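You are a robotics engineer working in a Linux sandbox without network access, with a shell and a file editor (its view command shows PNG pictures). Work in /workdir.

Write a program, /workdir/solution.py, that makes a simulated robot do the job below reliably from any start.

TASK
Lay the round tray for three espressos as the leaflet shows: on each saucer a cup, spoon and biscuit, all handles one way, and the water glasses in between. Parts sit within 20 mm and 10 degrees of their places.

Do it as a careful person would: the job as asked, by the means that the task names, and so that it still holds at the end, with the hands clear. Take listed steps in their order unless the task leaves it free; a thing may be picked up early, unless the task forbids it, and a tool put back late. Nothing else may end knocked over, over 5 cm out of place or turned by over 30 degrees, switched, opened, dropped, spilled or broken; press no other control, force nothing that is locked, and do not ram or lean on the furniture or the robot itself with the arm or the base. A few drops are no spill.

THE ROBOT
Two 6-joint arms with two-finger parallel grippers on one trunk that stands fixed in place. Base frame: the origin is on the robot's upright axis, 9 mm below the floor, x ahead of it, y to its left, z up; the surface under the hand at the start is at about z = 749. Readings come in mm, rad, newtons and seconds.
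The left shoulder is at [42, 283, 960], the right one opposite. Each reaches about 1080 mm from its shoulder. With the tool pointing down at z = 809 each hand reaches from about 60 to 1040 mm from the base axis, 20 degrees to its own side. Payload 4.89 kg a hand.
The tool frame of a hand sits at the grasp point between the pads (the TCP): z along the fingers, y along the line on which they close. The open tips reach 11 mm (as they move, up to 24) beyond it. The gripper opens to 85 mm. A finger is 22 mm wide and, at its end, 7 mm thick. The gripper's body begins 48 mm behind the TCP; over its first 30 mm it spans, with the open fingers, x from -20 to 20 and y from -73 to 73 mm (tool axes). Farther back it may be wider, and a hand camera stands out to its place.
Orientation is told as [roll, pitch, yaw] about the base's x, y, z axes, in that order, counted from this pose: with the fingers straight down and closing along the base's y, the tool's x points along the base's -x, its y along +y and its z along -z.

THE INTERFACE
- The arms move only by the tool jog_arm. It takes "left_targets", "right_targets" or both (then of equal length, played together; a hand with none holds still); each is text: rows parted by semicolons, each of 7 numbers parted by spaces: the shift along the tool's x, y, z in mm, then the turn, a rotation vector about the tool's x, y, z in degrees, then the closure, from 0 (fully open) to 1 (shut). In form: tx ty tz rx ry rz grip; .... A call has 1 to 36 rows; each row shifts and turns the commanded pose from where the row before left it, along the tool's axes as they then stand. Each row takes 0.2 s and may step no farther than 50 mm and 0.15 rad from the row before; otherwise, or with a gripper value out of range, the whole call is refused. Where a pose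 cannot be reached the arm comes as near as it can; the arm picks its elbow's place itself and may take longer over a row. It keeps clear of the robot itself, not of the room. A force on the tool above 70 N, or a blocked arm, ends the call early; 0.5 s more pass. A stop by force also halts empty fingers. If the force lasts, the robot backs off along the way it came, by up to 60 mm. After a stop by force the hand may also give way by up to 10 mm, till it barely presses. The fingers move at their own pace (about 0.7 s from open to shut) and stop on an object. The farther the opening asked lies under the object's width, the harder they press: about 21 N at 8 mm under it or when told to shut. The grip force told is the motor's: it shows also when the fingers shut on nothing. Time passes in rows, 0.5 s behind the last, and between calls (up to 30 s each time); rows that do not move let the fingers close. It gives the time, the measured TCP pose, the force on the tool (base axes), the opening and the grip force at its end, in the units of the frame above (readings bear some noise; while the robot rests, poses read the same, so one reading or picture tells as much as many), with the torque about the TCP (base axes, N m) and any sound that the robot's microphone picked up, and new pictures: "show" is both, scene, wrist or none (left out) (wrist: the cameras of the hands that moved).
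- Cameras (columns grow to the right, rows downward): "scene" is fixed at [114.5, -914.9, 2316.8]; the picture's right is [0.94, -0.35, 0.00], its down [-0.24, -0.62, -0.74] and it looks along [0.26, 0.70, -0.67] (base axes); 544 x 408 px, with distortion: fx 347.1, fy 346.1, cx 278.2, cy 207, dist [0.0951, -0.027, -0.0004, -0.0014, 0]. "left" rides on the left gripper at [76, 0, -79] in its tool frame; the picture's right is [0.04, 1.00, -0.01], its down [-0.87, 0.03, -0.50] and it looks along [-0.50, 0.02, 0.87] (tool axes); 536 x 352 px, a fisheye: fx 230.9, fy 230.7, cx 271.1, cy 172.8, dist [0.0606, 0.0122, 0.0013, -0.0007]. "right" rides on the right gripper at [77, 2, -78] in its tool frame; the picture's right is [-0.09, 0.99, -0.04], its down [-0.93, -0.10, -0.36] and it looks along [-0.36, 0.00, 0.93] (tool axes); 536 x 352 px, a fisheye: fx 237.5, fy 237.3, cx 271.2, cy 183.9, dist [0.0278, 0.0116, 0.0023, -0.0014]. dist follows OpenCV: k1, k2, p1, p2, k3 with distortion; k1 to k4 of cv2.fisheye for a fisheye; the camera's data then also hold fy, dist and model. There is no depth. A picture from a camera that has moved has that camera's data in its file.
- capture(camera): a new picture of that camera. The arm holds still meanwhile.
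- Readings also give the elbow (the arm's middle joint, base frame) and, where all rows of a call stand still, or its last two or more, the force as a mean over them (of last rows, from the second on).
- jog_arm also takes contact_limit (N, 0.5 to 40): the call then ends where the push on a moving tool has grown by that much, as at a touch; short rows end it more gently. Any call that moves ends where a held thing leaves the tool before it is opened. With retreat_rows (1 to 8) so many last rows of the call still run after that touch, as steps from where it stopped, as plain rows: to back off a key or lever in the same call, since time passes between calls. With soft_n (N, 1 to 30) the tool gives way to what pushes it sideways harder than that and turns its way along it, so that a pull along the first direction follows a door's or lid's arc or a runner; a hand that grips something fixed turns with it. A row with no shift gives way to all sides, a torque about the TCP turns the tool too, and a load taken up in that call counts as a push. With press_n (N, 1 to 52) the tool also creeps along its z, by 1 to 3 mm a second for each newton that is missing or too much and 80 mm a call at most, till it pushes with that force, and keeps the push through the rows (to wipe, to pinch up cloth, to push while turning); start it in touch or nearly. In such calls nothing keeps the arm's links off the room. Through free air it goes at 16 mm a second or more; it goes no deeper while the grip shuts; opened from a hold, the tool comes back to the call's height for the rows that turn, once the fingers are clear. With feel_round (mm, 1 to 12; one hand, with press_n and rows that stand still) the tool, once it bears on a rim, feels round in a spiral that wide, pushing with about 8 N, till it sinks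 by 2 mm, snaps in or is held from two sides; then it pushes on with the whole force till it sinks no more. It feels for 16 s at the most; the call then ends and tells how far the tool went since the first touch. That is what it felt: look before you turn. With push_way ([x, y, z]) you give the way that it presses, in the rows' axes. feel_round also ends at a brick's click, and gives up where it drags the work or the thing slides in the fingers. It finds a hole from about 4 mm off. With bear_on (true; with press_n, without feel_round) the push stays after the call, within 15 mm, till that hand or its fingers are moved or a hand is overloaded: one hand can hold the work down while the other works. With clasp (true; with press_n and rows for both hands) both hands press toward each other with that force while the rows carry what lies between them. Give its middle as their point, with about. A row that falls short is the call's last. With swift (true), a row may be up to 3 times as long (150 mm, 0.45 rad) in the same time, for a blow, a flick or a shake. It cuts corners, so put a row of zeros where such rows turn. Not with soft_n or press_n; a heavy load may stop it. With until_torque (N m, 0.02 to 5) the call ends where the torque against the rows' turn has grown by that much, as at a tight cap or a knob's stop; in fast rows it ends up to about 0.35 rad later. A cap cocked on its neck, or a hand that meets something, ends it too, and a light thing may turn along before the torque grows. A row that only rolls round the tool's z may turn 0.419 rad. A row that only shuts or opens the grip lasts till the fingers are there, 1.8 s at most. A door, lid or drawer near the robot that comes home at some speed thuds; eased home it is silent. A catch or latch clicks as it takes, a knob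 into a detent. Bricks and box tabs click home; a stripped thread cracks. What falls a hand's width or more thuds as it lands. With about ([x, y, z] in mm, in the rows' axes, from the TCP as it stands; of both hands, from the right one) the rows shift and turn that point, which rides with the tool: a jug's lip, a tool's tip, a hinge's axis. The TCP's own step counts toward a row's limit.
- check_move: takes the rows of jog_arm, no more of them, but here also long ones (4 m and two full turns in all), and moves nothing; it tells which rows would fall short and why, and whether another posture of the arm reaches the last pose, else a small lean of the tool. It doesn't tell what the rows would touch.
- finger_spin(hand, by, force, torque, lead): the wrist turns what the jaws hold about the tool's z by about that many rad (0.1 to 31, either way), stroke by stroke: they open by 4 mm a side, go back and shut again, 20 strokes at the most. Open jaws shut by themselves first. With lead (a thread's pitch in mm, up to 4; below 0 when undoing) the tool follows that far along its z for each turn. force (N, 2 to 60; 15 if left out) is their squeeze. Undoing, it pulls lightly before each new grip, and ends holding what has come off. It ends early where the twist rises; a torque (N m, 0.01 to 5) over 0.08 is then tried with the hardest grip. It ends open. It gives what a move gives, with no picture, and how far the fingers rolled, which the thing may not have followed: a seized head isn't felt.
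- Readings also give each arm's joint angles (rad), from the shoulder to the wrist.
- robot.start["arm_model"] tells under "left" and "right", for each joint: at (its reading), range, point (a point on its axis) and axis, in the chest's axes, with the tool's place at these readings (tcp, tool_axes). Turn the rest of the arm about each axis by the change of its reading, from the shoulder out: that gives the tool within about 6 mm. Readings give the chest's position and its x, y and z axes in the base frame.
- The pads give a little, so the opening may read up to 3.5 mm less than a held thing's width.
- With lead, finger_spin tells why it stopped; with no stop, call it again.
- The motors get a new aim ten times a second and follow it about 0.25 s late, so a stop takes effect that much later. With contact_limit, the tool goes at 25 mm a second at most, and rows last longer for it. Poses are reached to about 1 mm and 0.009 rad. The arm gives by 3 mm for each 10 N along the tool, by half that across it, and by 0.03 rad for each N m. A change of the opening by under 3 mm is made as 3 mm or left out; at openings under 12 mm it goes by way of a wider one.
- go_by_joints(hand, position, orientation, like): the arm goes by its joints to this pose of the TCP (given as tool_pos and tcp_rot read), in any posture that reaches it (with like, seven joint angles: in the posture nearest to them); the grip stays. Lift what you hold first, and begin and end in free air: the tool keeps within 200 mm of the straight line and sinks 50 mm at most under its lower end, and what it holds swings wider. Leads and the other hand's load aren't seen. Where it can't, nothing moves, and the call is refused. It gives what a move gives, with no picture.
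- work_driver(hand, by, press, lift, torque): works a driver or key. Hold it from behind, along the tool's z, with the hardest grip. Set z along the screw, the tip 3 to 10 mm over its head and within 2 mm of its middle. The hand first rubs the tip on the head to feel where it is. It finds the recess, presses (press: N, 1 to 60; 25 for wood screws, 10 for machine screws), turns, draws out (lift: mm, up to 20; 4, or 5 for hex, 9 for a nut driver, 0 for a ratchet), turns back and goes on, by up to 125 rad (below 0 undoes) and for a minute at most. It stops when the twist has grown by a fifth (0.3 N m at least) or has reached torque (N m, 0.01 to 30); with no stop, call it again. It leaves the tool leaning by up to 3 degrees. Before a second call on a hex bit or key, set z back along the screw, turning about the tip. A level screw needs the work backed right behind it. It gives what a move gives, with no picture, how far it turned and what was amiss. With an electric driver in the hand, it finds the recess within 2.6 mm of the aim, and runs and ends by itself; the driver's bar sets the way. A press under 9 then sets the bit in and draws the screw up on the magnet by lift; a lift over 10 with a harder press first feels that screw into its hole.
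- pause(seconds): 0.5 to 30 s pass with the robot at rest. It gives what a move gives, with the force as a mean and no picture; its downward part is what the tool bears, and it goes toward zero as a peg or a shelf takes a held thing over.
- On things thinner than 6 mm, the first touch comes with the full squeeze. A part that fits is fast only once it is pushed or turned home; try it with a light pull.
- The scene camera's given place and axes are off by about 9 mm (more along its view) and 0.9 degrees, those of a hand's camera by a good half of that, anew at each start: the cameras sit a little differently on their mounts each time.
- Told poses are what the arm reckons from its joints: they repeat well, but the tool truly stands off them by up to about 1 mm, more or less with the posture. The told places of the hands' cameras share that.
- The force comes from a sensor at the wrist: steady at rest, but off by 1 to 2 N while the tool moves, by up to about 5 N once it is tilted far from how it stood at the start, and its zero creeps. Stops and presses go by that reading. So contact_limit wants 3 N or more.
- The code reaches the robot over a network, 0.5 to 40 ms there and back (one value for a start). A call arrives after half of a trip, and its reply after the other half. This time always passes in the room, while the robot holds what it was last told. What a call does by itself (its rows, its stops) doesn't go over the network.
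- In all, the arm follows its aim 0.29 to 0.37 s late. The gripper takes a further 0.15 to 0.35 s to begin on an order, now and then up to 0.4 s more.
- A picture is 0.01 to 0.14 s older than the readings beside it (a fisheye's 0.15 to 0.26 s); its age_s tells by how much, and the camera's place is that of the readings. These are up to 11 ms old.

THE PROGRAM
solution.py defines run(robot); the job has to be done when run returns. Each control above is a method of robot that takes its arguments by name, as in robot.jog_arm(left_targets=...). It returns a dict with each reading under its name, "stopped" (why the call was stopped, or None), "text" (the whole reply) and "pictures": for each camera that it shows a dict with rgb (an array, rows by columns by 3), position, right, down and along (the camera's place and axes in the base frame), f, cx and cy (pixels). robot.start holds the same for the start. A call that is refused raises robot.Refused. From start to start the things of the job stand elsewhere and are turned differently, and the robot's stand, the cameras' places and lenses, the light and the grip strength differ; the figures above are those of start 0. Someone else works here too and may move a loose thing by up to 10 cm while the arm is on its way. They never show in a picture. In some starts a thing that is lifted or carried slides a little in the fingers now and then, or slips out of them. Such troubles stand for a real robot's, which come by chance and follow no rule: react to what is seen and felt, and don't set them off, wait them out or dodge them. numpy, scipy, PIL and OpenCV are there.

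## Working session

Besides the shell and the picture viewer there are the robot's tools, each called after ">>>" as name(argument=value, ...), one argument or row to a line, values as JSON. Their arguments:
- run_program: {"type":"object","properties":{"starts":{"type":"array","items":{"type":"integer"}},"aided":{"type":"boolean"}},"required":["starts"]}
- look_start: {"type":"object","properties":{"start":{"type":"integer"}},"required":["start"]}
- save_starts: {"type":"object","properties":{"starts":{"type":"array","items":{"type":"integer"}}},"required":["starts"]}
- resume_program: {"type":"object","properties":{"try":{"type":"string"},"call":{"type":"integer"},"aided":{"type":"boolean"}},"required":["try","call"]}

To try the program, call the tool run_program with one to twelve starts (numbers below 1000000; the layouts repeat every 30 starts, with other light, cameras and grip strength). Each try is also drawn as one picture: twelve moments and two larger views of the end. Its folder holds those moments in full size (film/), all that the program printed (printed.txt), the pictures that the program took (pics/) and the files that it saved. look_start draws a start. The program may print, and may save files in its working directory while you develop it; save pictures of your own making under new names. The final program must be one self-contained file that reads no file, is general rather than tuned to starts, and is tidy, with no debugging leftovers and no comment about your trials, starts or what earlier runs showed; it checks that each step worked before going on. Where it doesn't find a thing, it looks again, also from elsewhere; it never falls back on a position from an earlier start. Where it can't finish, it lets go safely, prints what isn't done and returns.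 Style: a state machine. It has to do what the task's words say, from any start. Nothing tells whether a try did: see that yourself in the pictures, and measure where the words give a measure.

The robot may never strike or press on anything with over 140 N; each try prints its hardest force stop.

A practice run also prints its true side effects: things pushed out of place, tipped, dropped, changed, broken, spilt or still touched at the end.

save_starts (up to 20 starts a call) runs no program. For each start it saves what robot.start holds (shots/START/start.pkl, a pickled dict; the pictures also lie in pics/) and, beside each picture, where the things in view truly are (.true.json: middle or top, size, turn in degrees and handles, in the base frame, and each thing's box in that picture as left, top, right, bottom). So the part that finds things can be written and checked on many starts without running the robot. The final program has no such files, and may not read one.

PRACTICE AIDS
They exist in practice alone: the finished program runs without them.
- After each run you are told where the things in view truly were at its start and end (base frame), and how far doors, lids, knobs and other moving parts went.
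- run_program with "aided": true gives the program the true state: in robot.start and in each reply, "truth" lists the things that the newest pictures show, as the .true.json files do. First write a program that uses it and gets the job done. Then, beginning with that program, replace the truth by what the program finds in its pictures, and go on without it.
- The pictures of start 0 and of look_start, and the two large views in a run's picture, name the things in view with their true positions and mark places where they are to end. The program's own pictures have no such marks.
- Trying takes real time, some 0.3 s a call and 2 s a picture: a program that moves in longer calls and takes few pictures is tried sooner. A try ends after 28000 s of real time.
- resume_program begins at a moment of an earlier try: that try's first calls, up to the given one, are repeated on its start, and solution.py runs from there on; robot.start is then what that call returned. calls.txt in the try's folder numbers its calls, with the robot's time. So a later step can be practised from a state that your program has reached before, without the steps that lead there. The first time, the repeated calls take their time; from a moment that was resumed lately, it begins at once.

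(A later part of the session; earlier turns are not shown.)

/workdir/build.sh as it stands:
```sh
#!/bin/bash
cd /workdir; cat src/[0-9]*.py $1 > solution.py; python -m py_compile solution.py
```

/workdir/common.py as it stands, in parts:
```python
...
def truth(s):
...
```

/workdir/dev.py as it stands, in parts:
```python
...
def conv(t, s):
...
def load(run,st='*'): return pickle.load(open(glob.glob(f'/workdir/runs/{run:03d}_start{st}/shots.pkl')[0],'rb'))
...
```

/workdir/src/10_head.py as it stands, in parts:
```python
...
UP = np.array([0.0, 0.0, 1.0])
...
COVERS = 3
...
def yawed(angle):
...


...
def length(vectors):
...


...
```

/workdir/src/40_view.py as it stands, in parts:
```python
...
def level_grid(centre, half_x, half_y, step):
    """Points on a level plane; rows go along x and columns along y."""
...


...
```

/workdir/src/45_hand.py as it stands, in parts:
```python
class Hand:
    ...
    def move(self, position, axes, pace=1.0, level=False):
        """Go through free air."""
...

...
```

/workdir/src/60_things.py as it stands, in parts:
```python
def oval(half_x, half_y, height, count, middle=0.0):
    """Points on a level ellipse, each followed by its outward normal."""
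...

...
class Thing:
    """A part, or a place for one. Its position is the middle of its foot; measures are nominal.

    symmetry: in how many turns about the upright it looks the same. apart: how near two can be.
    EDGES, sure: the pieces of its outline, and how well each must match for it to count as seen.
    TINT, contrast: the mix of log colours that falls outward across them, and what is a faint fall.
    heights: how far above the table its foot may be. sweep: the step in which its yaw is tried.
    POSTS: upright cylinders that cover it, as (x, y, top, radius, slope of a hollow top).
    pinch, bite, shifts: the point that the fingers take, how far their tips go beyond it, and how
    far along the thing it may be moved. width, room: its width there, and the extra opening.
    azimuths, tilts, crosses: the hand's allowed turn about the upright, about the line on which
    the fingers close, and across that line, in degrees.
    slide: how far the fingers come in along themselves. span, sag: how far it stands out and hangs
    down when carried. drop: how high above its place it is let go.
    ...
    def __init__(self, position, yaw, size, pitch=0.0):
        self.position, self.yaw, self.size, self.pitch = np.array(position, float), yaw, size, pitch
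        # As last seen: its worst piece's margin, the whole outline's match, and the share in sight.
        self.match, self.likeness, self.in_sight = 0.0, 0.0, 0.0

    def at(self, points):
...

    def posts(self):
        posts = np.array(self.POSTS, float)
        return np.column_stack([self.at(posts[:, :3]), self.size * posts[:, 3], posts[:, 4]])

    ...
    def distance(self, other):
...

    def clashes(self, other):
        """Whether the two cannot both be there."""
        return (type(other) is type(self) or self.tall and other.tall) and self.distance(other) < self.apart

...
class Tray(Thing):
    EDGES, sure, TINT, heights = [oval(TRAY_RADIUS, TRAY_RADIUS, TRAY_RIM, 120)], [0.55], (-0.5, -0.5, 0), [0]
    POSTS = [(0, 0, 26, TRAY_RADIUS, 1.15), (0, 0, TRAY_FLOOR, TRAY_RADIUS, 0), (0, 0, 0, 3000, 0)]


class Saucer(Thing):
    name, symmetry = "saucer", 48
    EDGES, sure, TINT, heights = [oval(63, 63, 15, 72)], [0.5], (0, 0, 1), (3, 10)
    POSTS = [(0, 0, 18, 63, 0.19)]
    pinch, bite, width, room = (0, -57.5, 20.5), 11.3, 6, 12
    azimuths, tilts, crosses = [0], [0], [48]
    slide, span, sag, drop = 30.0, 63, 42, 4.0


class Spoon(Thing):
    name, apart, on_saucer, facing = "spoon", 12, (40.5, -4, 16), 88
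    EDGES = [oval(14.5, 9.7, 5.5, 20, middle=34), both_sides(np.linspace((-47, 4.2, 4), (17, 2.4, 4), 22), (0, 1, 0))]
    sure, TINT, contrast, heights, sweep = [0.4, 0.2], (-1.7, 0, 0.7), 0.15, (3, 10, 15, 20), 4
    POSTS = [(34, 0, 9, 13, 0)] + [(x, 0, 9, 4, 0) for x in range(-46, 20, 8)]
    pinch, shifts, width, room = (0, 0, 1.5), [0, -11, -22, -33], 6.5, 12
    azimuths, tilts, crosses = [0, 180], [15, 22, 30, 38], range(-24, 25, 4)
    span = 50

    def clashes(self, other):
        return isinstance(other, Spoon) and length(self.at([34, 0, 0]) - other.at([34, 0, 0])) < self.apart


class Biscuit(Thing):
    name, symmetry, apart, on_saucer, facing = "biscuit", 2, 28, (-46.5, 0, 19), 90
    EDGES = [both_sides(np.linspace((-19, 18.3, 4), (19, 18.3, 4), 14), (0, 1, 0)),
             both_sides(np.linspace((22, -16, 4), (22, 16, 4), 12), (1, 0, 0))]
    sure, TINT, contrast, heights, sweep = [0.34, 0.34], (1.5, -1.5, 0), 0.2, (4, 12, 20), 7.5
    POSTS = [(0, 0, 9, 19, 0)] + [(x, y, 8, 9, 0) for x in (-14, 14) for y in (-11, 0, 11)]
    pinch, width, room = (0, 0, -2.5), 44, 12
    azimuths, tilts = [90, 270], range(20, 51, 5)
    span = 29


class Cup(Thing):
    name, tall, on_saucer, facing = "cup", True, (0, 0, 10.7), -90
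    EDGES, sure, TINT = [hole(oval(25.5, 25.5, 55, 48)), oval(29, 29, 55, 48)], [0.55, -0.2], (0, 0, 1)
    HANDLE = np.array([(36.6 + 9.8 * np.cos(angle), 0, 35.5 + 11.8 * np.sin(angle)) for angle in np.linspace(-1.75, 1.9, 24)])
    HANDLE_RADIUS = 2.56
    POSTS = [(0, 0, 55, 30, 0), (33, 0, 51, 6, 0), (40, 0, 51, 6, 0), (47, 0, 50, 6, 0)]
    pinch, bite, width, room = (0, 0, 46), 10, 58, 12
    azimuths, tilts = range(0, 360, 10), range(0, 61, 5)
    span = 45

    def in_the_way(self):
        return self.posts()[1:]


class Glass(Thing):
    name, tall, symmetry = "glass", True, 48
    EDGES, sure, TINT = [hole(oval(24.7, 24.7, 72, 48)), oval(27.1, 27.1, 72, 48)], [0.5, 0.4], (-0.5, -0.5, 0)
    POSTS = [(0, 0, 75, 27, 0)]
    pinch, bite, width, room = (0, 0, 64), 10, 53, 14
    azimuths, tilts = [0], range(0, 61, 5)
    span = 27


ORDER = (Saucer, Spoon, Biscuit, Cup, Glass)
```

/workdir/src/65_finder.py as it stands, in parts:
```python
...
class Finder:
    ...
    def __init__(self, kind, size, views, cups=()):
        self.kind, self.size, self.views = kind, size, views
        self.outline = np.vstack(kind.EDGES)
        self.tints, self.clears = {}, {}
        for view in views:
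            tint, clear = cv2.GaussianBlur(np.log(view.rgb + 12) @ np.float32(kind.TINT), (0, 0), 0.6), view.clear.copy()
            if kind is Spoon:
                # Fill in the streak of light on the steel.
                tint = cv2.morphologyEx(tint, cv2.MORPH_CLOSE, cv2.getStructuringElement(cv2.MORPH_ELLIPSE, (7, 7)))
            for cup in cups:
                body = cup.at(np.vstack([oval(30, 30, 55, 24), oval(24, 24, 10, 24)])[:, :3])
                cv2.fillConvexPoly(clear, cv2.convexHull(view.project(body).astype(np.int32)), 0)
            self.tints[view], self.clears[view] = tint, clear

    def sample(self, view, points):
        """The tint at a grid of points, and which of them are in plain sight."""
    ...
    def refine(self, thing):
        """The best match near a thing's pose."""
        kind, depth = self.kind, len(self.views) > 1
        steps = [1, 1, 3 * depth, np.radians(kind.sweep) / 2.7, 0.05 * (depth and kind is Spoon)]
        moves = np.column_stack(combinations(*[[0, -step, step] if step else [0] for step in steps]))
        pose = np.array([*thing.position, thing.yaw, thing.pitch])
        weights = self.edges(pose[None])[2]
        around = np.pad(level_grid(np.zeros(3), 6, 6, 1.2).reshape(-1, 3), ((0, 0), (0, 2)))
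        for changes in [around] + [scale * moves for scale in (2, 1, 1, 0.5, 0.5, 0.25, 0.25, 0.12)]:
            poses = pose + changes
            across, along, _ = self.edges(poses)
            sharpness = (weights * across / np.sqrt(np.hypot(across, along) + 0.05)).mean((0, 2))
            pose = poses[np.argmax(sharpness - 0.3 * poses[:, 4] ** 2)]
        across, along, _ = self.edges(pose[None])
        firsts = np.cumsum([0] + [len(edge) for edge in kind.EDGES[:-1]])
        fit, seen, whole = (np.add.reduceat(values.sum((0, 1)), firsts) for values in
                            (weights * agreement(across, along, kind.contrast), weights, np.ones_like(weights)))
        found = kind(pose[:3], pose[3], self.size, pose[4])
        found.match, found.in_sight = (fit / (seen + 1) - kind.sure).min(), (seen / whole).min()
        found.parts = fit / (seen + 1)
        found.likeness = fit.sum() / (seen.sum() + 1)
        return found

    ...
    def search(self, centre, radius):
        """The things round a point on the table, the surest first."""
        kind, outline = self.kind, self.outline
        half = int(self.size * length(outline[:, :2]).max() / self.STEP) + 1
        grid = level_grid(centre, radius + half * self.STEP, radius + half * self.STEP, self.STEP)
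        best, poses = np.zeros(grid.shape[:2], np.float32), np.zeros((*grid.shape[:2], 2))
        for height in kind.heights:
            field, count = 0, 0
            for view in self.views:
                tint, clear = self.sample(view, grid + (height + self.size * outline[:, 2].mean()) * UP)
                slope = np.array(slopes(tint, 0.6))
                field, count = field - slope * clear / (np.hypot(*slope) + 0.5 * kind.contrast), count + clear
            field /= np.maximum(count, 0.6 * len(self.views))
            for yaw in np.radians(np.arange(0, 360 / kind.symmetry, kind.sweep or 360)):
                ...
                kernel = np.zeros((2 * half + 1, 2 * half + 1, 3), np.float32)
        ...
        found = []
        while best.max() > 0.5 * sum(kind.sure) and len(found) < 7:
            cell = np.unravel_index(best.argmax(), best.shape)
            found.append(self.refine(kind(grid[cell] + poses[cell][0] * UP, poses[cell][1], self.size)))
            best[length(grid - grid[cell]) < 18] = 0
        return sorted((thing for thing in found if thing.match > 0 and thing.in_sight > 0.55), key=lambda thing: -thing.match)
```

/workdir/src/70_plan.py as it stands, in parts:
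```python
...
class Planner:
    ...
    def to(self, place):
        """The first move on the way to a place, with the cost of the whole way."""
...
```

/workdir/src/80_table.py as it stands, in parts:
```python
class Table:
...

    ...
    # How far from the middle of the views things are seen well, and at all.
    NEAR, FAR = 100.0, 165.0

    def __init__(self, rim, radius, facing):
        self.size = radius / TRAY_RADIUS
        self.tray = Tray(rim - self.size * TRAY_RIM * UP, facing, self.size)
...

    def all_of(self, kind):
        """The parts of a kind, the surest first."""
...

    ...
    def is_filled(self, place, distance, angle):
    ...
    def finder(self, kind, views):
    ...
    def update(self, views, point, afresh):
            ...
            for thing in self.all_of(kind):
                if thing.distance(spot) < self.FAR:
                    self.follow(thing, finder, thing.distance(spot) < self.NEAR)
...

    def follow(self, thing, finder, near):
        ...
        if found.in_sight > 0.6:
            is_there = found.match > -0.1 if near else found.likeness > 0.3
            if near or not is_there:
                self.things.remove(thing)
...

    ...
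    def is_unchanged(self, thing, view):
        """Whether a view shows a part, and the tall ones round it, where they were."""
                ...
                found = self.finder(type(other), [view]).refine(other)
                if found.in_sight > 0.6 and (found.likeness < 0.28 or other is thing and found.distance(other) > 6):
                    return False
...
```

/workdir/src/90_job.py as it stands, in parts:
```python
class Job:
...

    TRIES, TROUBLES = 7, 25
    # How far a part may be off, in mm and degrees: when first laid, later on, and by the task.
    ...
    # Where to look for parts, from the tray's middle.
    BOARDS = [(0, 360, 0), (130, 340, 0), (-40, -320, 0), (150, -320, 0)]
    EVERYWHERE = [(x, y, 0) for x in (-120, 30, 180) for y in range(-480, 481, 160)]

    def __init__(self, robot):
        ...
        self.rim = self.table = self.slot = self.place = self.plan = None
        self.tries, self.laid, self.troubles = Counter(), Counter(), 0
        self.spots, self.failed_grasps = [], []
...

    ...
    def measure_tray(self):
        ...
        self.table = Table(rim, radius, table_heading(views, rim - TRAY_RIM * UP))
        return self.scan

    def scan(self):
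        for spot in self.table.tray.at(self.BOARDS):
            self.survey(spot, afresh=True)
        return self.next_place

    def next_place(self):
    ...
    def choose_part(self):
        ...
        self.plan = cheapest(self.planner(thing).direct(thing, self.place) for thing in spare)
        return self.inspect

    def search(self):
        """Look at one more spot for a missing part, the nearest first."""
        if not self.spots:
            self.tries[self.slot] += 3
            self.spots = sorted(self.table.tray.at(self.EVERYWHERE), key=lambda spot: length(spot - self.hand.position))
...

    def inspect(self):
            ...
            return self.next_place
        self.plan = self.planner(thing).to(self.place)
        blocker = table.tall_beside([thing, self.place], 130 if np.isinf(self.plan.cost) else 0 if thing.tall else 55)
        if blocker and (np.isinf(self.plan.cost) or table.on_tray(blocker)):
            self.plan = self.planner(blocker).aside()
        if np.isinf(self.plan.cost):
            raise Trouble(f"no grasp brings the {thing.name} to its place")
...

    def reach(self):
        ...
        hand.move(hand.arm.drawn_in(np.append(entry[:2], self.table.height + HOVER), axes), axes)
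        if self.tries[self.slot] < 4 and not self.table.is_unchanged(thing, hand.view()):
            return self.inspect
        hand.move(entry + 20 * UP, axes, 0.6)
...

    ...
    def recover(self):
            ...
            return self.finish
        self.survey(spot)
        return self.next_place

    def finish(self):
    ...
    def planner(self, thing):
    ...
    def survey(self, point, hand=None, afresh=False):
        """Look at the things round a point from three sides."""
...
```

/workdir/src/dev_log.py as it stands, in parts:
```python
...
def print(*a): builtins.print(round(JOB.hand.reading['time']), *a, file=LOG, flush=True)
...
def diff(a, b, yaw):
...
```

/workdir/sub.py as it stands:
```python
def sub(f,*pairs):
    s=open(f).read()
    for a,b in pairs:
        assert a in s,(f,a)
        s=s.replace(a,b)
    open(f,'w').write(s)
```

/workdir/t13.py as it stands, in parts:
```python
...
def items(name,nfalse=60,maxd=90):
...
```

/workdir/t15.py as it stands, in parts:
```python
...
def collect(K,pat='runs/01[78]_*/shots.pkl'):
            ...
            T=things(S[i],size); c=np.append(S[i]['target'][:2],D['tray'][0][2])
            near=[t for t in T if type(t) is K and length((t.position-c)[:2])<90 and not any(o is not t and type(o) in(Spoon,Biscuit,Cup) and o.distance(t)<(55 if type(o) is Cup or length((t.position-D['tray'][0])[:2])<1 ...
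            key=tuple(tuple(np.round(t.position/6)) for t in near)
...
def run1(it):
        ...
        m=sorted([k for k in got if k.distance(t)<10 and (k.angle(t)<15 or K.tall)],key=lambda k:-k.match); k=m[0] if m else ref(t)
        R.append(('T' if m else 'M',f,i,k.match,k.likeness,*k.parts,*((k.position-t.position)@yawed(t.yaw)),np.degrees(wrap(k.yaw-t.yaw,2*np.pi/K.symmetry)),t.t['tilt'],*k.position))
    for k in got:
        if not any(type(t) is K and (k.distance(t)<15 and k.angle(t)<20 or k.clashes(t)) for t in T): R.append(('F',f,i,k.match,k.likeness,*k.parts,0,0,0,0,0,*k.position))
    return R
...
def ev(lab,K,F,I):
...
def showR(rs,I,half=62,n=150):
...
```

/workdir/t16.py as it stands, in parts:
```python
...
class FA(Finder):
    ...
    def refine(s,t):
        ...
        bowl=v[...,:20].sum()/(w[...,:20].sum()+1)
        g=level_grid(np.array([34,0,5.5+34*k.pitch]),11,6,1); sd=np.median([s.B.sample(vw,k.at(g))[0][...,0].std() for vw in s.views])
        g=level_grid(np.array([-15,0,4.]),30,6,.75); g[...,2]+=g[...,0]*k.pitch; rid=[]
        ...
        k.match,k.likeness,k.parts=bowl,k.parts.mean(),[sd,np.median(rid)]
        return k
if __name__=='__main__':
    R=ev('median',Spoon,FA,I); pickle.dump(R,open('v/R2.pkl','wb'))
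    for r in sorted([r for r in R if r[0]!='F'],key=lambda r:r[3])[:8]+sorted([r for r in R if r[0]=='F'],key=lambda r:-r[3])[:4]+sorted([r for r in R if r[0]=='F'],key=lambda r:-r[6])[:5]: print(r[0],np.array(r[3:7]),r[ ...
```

```bash
cd /workdir; python - <<'E'
import pickle,numpy as np
np.set_printoptions(precision=2,suppress=True,linewidth=200)
R=pickle.load(open('v/R2.pkl','rb'))
A=np.array([r[3:7] for r in R]); F=np.array([r[0]=='F' for r in R])
for nm,s in dict(like=A[:,1]*(A[:,2]>.23),mix=(A[:,1]+.3*A[:,0])*(A[:,2]>.23),mix2=(A[:,1]+.6*A[:,0])*(A[:,2]>.23),nosd=A[:,1]+.4*A[:,0]).items():
    print(nm,np.sort(s[~F])[:10],np.sort(s[F])[::-1][:8],(s[F]>0).sum())
E
```

```text
like [0.13 0.28 0.29 0.3  0.34 0.35 0.4  0.42 0.42 0.42] [0.44 0.43 0.43 0.41 0.41 0.4  0.4  0.4 ] 113
mix [0.19 0.3  0.34 0.34 0.42 0.44 0.51 0.52 0.54 0.55] [0.47 0.47 0.46 0.46 0.46 0.46 0.46 0.44] 113
mix2 [0.25 0.33 0.34 0.39 0.49 0.58 0.6  0.6  0.62 0.64] [0.59 0.56 0.54 0.53 0.52 0.52 0.52 0.51] 113
nosd [0.21 0.31 0.34 0.36 0.44 0.48 0.54 0.55 0.58 0.59] [0.5  0.5  0.49 0.49 0.48 0.48 0.47 0.47] 369
```

```bash
cd /workdir; python - <<'E'
s=open('t16.py').read()
a=s.index("        g=level_grid(np.array([34"); b=s.index("        return k")
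s=s[:a]+'''        g=level_grid(np.array([34,0,5.5+34*k.pitch]),9,4,1); ring=oval(12,7.5,5.5+34*k.pitch,24,34)[None,:,:3]
        hl=np.median([s.B.sample(vw,k.at(g))[0][...,0].max()-np.percentile(s.B.sample(vw,k.at(ring))[0][...,0],75) for vw in s.views])
        g=np.array([[[x,0,4+x*k.pitch] for x in xs] for xs in (range(-46,-36,2),range(-62,-52,2))],float)
        end=np.mean([-np.diff(s.sample(vw,k.at(g))[0].mean(1))[0] for vw in s.views])
        k.match,k.likeness,k.parts=bowl,k.parts.mean(),[hl,end]
'''+s[b:s.index("    for r in sorted")]+'''    A=np.array([r[3:7] for r in R]); F=np.array([r[0]=='F' for r in R])
    for nm,s in dict(like=A[:,1]*(A[:,2]>.25),end=(A[:,1]+.3*A[:,3]),both=(A[:,1]+.3*A[:,3])*(A[:,2]>.25),hl=A[:,1]+.4*np.minimum(A[:,2],.6)).items():
        print(nm,np.sort(s[~F])[:10],np.sort(s[F])[::-1][:8],(s[F]>0).sum())
    showR(sorted([r for r in R if r[0]=='F' and r[5]>.25],key=lambda r:-r[4])[:6],I)
'''
open('t16.py','w').write(s)
E
python t16.py
```

```text
median T 83 M 4 [ 6.  6. 42. 17.] F 369 100 s; err mean [-0.67  0.3  -0.74  0.04] sd [0.9  0.78 1.7  0.76] max [3.78 1.85 5.42 1.76]
    match [0.02 0.19 0.25 0.33 0.57] false [0.42 0.41 0.34 0.34 0.34]
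    like [0.3  0.38 0.42 0.44 0.54] false [0.44 0.43 0.43 0.41 0.41]
    p0 [0.16 0.5  0.58 0.61 0.79] false [0.76 0.67 0.66 0.62 0.61]
    p1 [0.08 0.24 0.27 0.39 0.66] false [0.83 0.81 0.8  0.73 0.69]
like [0.   0.   0.28 0.29 0.34 0.35 0.4  0.42 0.42 0.42] [0.4  0.39 0.38 0.38 0.36 0.36 0.35 0.35] 64
end [0.18 0.4  0.41 0.42 0.47 0.48 0.52 0.53 0.58 0.58] [0.61 0.57 0.55 0.54 0.51 0.51 0.5  0.49] 369
both [0.   0.   0.41 0.42 0.47 0.48 0.52 0.53 0.58 0.58] [0.51 0.51 0.48 0.47 0.45 0.43 0.41 0.41] 64
hl [0.14 0.36 0.48 0.53 0.58 0.59 0.62 0.63 0.66 0.66] [0.59 0.58 0.56 0.56 0.56 0.56 0.54 0.54] 369
```

```bash
cd /workdir; python - <<'E'
import pickle,numpy as np
np.set_printoptions(precision=2,suppress=True,linewidth=200)
R=pickle.load(open('v/R2.pkl','rb'))
A=np.array([r[3:7] for r in R]); F=np.array([r[0]=='F' for r in R])
b,l,h,e=A.T
for nm,s in dict(a=l+.4*np.minimum(h,.6)+.3*np.minimum(e,.4),b=l*(h>.45)*(e>.2),c=l*(h>.45),d=l+.4*np.minimum(h,.6)+.3*np.minimum(e,.4)+.3*b).items():
    print(nm,np.sort(s[~F])[:10],np.sort(s[F])[::-1][:8],(s[F]>0).sum())
print(A[F&(h>.45)&(l>.28)].tolist().__len__(),A[F&(h>.45)&(l>.31)])
print(A[~F&(l<.42)])
E
```

```text
a [0.19 0.46 0.6  0.65 0.65 0.71 0.74 0.75 0.76 0.77] [0.63 0.62 0.6  0.59 0.56 0.56 0.55 0.55] 369
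b [0.   0.   0.   0.28 0.29 0.34 0.35 0.4  0.42 0.42] [0.29 0.26 0.   0.   0.   0.   0.   0.  ] 2
c [0.   0.   0.28 0.29 0.34 0.35 0.4  0.42 0.42 0.42] [0.36 0.35 0.32 0.32 0.32 0.31 0.31 0.3 ] 16
d [0.25 0.5  0.62 0.66 0.78 0.8  0.87 0.88 0.9  0.91] [0.67 0.67 0.65 0.62 0.61 0.61 0.61 0.6 ] 369
12 [[-0.04  0.36  0.55 -0.13]
 [ 0.12  0.31  0.54  0.11]
 [ 0.05  0.35  0.58  0.15]
 [-0.09  0.32  0.61 -0.07]
 [-0.05  0.32  0.66 -0.11]
 [-0.06  0.32  0.62 -0.16]]
[[0.07 0.28 0.5  0.45]
 [0.49 0.29 0.85 0.6 ]
 [0.48 0.4  0.58 0.79]
 [0.44 0.42 0.66 0.63]
 [0.15 0.3  0.16 0.33]
 [0.02 0.34 0.65 0.26]
 [0.21 0.13 0.01 0.17]
 [0.23 0.35 0.75 0.44]]
```

View /workdir/v/a.png

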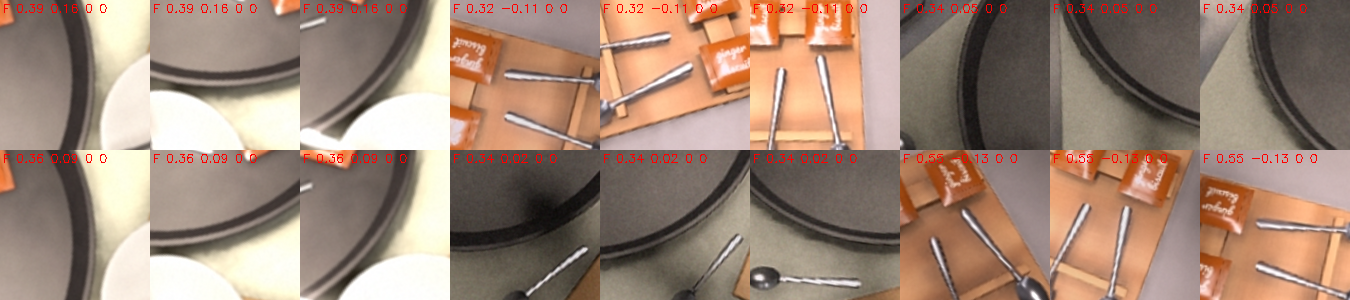

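```bash
cd /workdir; python - <<'E'
from sub import sub
sub('src/65_finder.py',("""            tint, clear = cv2.GaussianBlur(np.log(view.rgb + 12) @ np.float32(kind.TINT), (0, 0), 0.6), view.clear.copy()
            if kind is Spoon:
                # Fill in the streak of light on the steel.
                tint = cv2.morphologyEx(tint, cv2.MORPH_CLOSE, cv2.getStructuringElement(cv2.MORPH_ELLIPSE, (7, 7)))
""","""            self.tints[view], self.clears[view] = kind.tint(view.rgb), view.clear.copy()
"""),
("""fillConvexPoly(clear,""","""fillConvexPoly(self.clears[view],"""),
("""            self.tints[view], self.clears[view] = tint, clear
""",""),
("""        found.match, found.in_sight = (fit / (seen + 1) - kind.sure).min(), (seen / whole).min()
        found.parts = fit / (seen + 1)
        found.likeness = fit.sum() / (seen.sum() + 1)
""","""        found.likeness, found.in_sight = (fit / (seen + 1)).mean(), (seen / whole).min()
        found.match = found.margin(self, fit / (seen + 1))
"""),
("""        while best.max() > 0.5 * sum(kind.sure) and len(found) < 7:
            cell = np.unravel_index(best.argmax(), best.shape)
            found.append(self.refine(kind(grid[cell] + poses[cell][0] * UP, poses[cell][1], self.size)))
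            best[length(grid - grid[cell]) < 18] = 0
""","""        for _ in range(40):
            cell = np.unravel_index(best.argmax(), best.shape)
            rough = kind(grid[cell] + poses[cell][0] * UP, poses[cell][1], self.size)
            if len(found) < 7 and rough.margin(self, np.full(len(kind.EDGES), best[cell] / len(kind.EDGES) + 0.15)) > -0.1:
                found.append(self.refine(rough))
            best[length(grid - grid[cell]) < 12] = 0
"""))
sub('src/60_things.py',
("""    EDGES, sure: the pieces of its outline, and how well each must match for it to count as seen.
""","""    EDGES, sure: the pieces of its outline, and how well they must match for it to count as seen.
"""),
("# As last seen: its worst piece's margin, the whole outline's match, and the share in sight.","# As last seen: its margin, how well its outline matched, and the share of that in sight."),
("""    def posts(self):""","""    @classmethod
    def tint(cls, rgb):
        return cv2.GaussianBlur(np.log(rgb + 12) @ np.float32(cls.TINT), (0, 0), 0.6)

    def margin(self, finder, fits):
        \"\"\"Above zero if it is there, given how well each piece of its outline matches.\"\"\"
        return fits.mean() - self.sure

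    def posts(self):"""),
("120)], [0.55],","120)], 0.55,"),("72)], [0.5],","72)], 0.5,"),("[0.5, 0.4]","0.48"),("[0.55, -0.2]","0.53"),
("""    sure, TINT, contrast, heights, sweep = [0.4, 0.2], (-1.7, 0, 0.7), 0.15, (3, 10, 15, 20), 4""","""    sure, contrast, heights, sweep = 0.27, 0.15, (2, 9, 16, 23), 5"""),
("""    def clashes(self, other):
        return isinstance(other, Spoon)""","""    @classmethod
    def tint(cls, rgb):
        \"\"\"Steel may be lighter or darker than what it lies on: take how much it differs from that.\"\"\"
        change = np.log((cv2.GaussianBlur(rgb, (0, 0), 0.6) + 12) / (cv2.medianBlur(rgb.astype(np.uint8), 51) + np.float32(12)))
        tint = np.tanh(2 * np.hypot(change.mean(-1), change[..., 2] - change[..., 0]))
        return cv2.morphologyEx(tint, cv2.MORPH_CLOSE, cv2.getStructuringElement(cv2.MORPH_ELLIPSE, (5, 5)))

    def margin(self, finder, fits):
        \"\"\"Unlike other thin lines, it has a glint in its bowl and its handle comes to an end.\"\"\"
        ends = np.array([[(x, 0, 4) for x in range(first, first + 10, 2)] for first in (-62, -46)])
        middle, brim, ends = (self.at(points + self.pitch * points[..., :1] * UP) for points in
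                              (level_grid([34, 0, 5.5], 9, 4, 1), oval(12, 7.5, 5.5, 24, 34)[None, :, :3], ends))
        glint = np.median([(view.sample(middle)[0].mean(-1).max() + 12) / (np.percentile(view.sample(brim)[0].mean(-1), 75) + 12)
                           for view in finder.views])
        ending = np.mean([np.diff(finder.sample(view, ends)[0].mean(1)) for view in finder.views])
        self.parts = np.log(glint), ending
        return min(fits.mean() - self.sure, np.log(glint) - 0.42, ending - 0.17)

    def clashes(self, other):
        return isinstance(other, Spoon)"""),
("[0.34, 0.34], (1.5, -1.5, 0), 0.2,","0.45, (1.5, -1.5, 0), 0.08,"),
("""    span = 29
""","""    span = 29

    def margin(self, finder, fits):
        \"\"\"Its wrapper is redder than what lies round it, on every side.\"\"\"
        outline = np.vstack(self.EDGES)
        rings = self.at([outline[:, :3] + away * outline[:, 3:] for away in (-3, 6)])
        inside, outside = np.median([finder.sample(view, rings)[0] for view in finder.views], 0)
        self.parts = np.percentile(inside, 65), np.percentile(inside, 65) - np.percentile(outside, 75)
        return min(fits.mean() - self.sure, np.percentile(inside, 65) - np.percentile(outside, 75) - 0.2)
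"""),
("""    span = 45
""","""    span = 45

    def margin(self, finder, fits):
        \"\"\"The rim's outer edge counts less, as it is lost against white.\"\"\"
        return fits @ [0.75, 0.25] - self.sure
"""))
sub('t15.py',("*k.parts,*((","*getattr(k,'parts',(0,0)),*(("),("*k.parts,0,0","*getattr(k,'parts',(0,0)),0,0"),
 (" and not any(o is not t and"," and not any(K in(Spoon,Biscuit) and o is not t and"))
E
cat > /tmp/s.py <<'E'
import sys; sys.path.insert(0,'/workdir')
from t15 import *
for K in (Spoon,Biscuit,Cup,Glass): R=ev(K.name,K,Finder,collect(K))
E
python /tmp/s.py | grep -v "\[0. 0. 0. 0. 0.\] false"
```

```text
spoon T 84 M 3 [ 56. 178.  42.] F 116 102 s; err mean [-0.61  0.3  -0.84  0.03] sd [0.9  0.76 2.05 0.83] max [2.77 1.74 9.17 1.78]
    match [-0.    0.03  0.06  0.14  0.25] false [ 0.01 -0.01 -0.01 -0.01 -0.01]
    like [0.27 0.3  0.36 0.43 0.54] false [0.4  0.38 0.38 0.35 0.34]
    p0 [0.47 0.55 0.63 0.66 0.84] false [0.99 0.9  0.79 0.77 0.68]
    p1 [0.25 0.26 0.36 0.4  0.65] false [0.95 0.77 0.76 0.74 0.73]
biscuit T 47 M 0 [] F 37 22 s; err mean [-0.13  0.06  1.25 -0.09] sd [0.72 0.84 2.39 0.38] max [1.98 2.08 6.71 0.89]
    match [0.05 0.05 0.12 0.17 0.29] false [-0.01 -0.03 -0.1  -0.1  -0.1 ]
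    like [0.5  0.5  0.57 0.62 0.74] false [0.44 0.42 0.35 0.35 0.35]
    p0 [0.69 0.69 0.73 0.76 0.95] false [0.99 0.98 0.97 0.96 0.9 ]
    p1 [0.39 0.41 0.46 0.49 0.63] false [0.59 0.5  0.45 0.45 0.44]
cup T 31 M 0 [] F 0 5 s; err mean [-0.12 -0.27 -0.32 29.45] sd [ 0.98  0.83  0.75 96.41] max [  2.7    1.42   1.55 170.  ]
    match [0.08 0.13 0.17 0.18 0.23] false []
    like [0.5  0.53 0.54 0.55 0.71] false []
glass T 31 M 0 [] F 0 5 s; err mean [-0.23 -0.15 -0.6  -0.15] sd [0.73 0.82 1.07 1.63] max [1.61 2.47 2.31 3.5 ]
    match [0.24 0.25 0.27 0.34 0.41] false []
    like [0.72 0.73 0.75 0.82 0.89] false []
```

```bash
cd /workdir
ls runs/017_start134 runs/017_start134/film; python -c "
import cv2; im=cv2.imread('runs/017_start134/film.png'); print(im.shape); cv2.imwrite('v/a.png',im[int(im.shape[0]*.58):])"
```

```text
runs/017_start134:
calls.txt
film
film.png
log.txt
pics
printed.txt
shots.pkl
solution.py

runs/017_start134/film:
00_0s.png
01_29s.png
02_67s.png
03_105s.png
04_166s.png
05_211s.png
06_296s.png
07_378s.png
08_529s.png
09_666s.png
10_866s.png
11_940s.png
(1000, 1280, 3)
```

View /workdir/v/a.png

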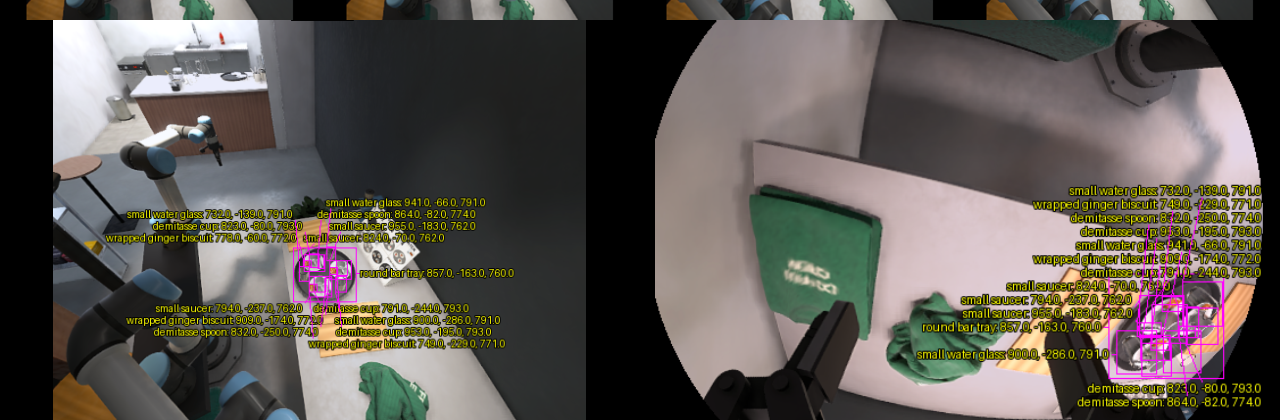

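```bash
cd /workdir; cat > /tmp/s.py <<'E'
import sys; sys.path.insert(0,'/workdir')
from dev import *
from common import truth
P=[]
for st in range(30):
    T=truth(st); tr=[t for t in T if 'tray' in t['name']][0]; s=tr['size'][0]/350
    th=[c for c in (conv(t,s) for t in T) if c]
    bs=sorted([t.position for t in th if type(t) is Biscuit],key=lambda p:p[0]); d=bs[-1]-bs[0]; hd=np.arctan2(d[1],d[0])
    l=np.mean([t.position for t in th if type(t) is Saucer],0); r=np.mean([t.position for t in th if type(t) in(Cup,Spoon,Biscuit)],0); d=l-r; hd=np.arctan2(d[1],d[0])-np.pi/2
    P+=[((t.position-tr['centre'])@yawed(hd))[:2] for t in th]
P=np.array(P)
for Q in (P[P[:,1]>0],P[P[:,1]<0]): print(Q.min(0),Q.max(0),Q.mean(0))
for B in ([(0,360),(130,340),(-40,-320),(150,-320)],[(-10,340),(130,340),(-30,-330),(80,-310),(190,-310)]):
    d=length(P[:,None]-np.array(B)).min(1); print(np.percentile(d,[50,90,99,100]))
E
python /tmp/s.py; python - <<'E'
from sub import sub
sub('src/80_table.py',("""                if thing.distance(spot) < self.FAR:""","""                if thing.distance(spot) < (self.FAR if kind.tall else self.NEAR):"""),
("found.likeness > 0.3\n","found.likeness > self.FAINT\n"),("found.likeness < 0.28","found.likeness < self.FAINT"),
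("    NEAR, FAR = 100.0, 165.0\n","    NEAR, FAR = 100.0, 165.0\n    # The likeness under which a part is plainly not where it was.\n    FAINT = 0.28\n"))
sub('src/90_job.py',("TRIES, TROUBLES = 7, 25","TRIES, TROUBLES = 10, 25"),("self.tries[self.slot] += 3","self.tries[self.slot] += 4"),
("[(0, 360, 0), (130, 340, 0), (-40, -320, 0), (150, -320, 0)]","[(-10, 340, 0), (130, 340, 0), (-30, -330, 0), (80, -310, 0), (190, -310, 0)]"),
("self.tries, self.laid, self.troubles = Counter(), Counter(), 0","self.tries, self.laid, self.doubts, self.troubles = Counter(), Counter(), Counter(), 0"),
("""        for spot in self.table.tray.at(self.BOARDS):
            self.survey(spot, afresh=True)
        return self.next_place
""","""        \"\"\"Look over the boards, and then elsewhere for as long as a part is missing.\"\"\"
        self.survey(self.spots.pop(0), afresh=True)
        complete = all(len(self.table.all_of(kind)) >= COVERS for kind in ORDER)
        return self.scan if len(self.spots) > (len(self.EVERYWHERE) if complete else 0) else self.next_place
"""),
("""        return self.scan

""","""        self.spots = list(self.table.tray.at(self.BOARDS + sorted(self.EVERYWHERE, key=lambda spot: spot[1])))
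        return self.scan

"""),
("""        if self.tries[self.slot] < 4 and not self.table.is_unchanged(thing, hand.view()):
""","""        if self.doubts[self.slot] < 2 and not self.table.is_unchanged(thing, hand.view()):
            self.doubts[self.slot] += 1
            self.survey(thing.position)
"""),
("""            return self.inspect
        hand.move(entry + 20""","""            return self.next_place
        hand.move(entry + 20"""),
("""        self.plan = self.planner(thing).to(self.place)
""","""        self.plan = self.planner(thing).to(self.place)
        if self.plan.cost > 5 and table.is_filled(self.place, *self.LOOSE):
            self.laid[self.slot] = 2
            return self.next_place
"""),
("""        self.survey(spot)
        return self.next_place
""","""        if plan is None:
            return self.scan if self.spots else self.next_place
        self.survey(spot)
        return self.next_place
"""))
E
./build.sh src/dev_log.py; cat > res.py <<'E'
import sys,glob,re,numpy as np
for f in sorted(glob.glob(f'/workdir/runs/{int(sys.argv[1]):03d}_*/log.txt')):
    print('==',f.split('/')[-2]); rails=0
    for l in open(f):
        l=l.rstrip()
        if ' have ' in l: continue
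        if 'touch pick' in l and (float(l.split()[-1])<8 or int(l.split()[0])<60): rails+=1; continue
        m=re.search(r'cost (\S+) w (\S+) ERR \[(.*?)\] (\S+) (\S+)',l)
        if m and 'STOPOVER' not in l:
            e=np.array(m[3].split(),float)
            if float(m[1])<4 and np.hypot(*e[:2])<7 and abs(float(m[4]))<5 and float(m[5])>.04: continue
        print(re.sub(r'; the commanded.*|stopped in row \d+ ','',l)[:140])
    print('touches',rails-1)
E
```

```text
[-99.49 197.55] [198.57 447.2 ] [ 60.22 332.87]
[-135.22 -475.78] [ 243.63 -192.6 ] [  39.28 -340.91]
[ 79.82 117.13 150.06 172.32]
[ 70.08 112.34 159.01 174.64]
```

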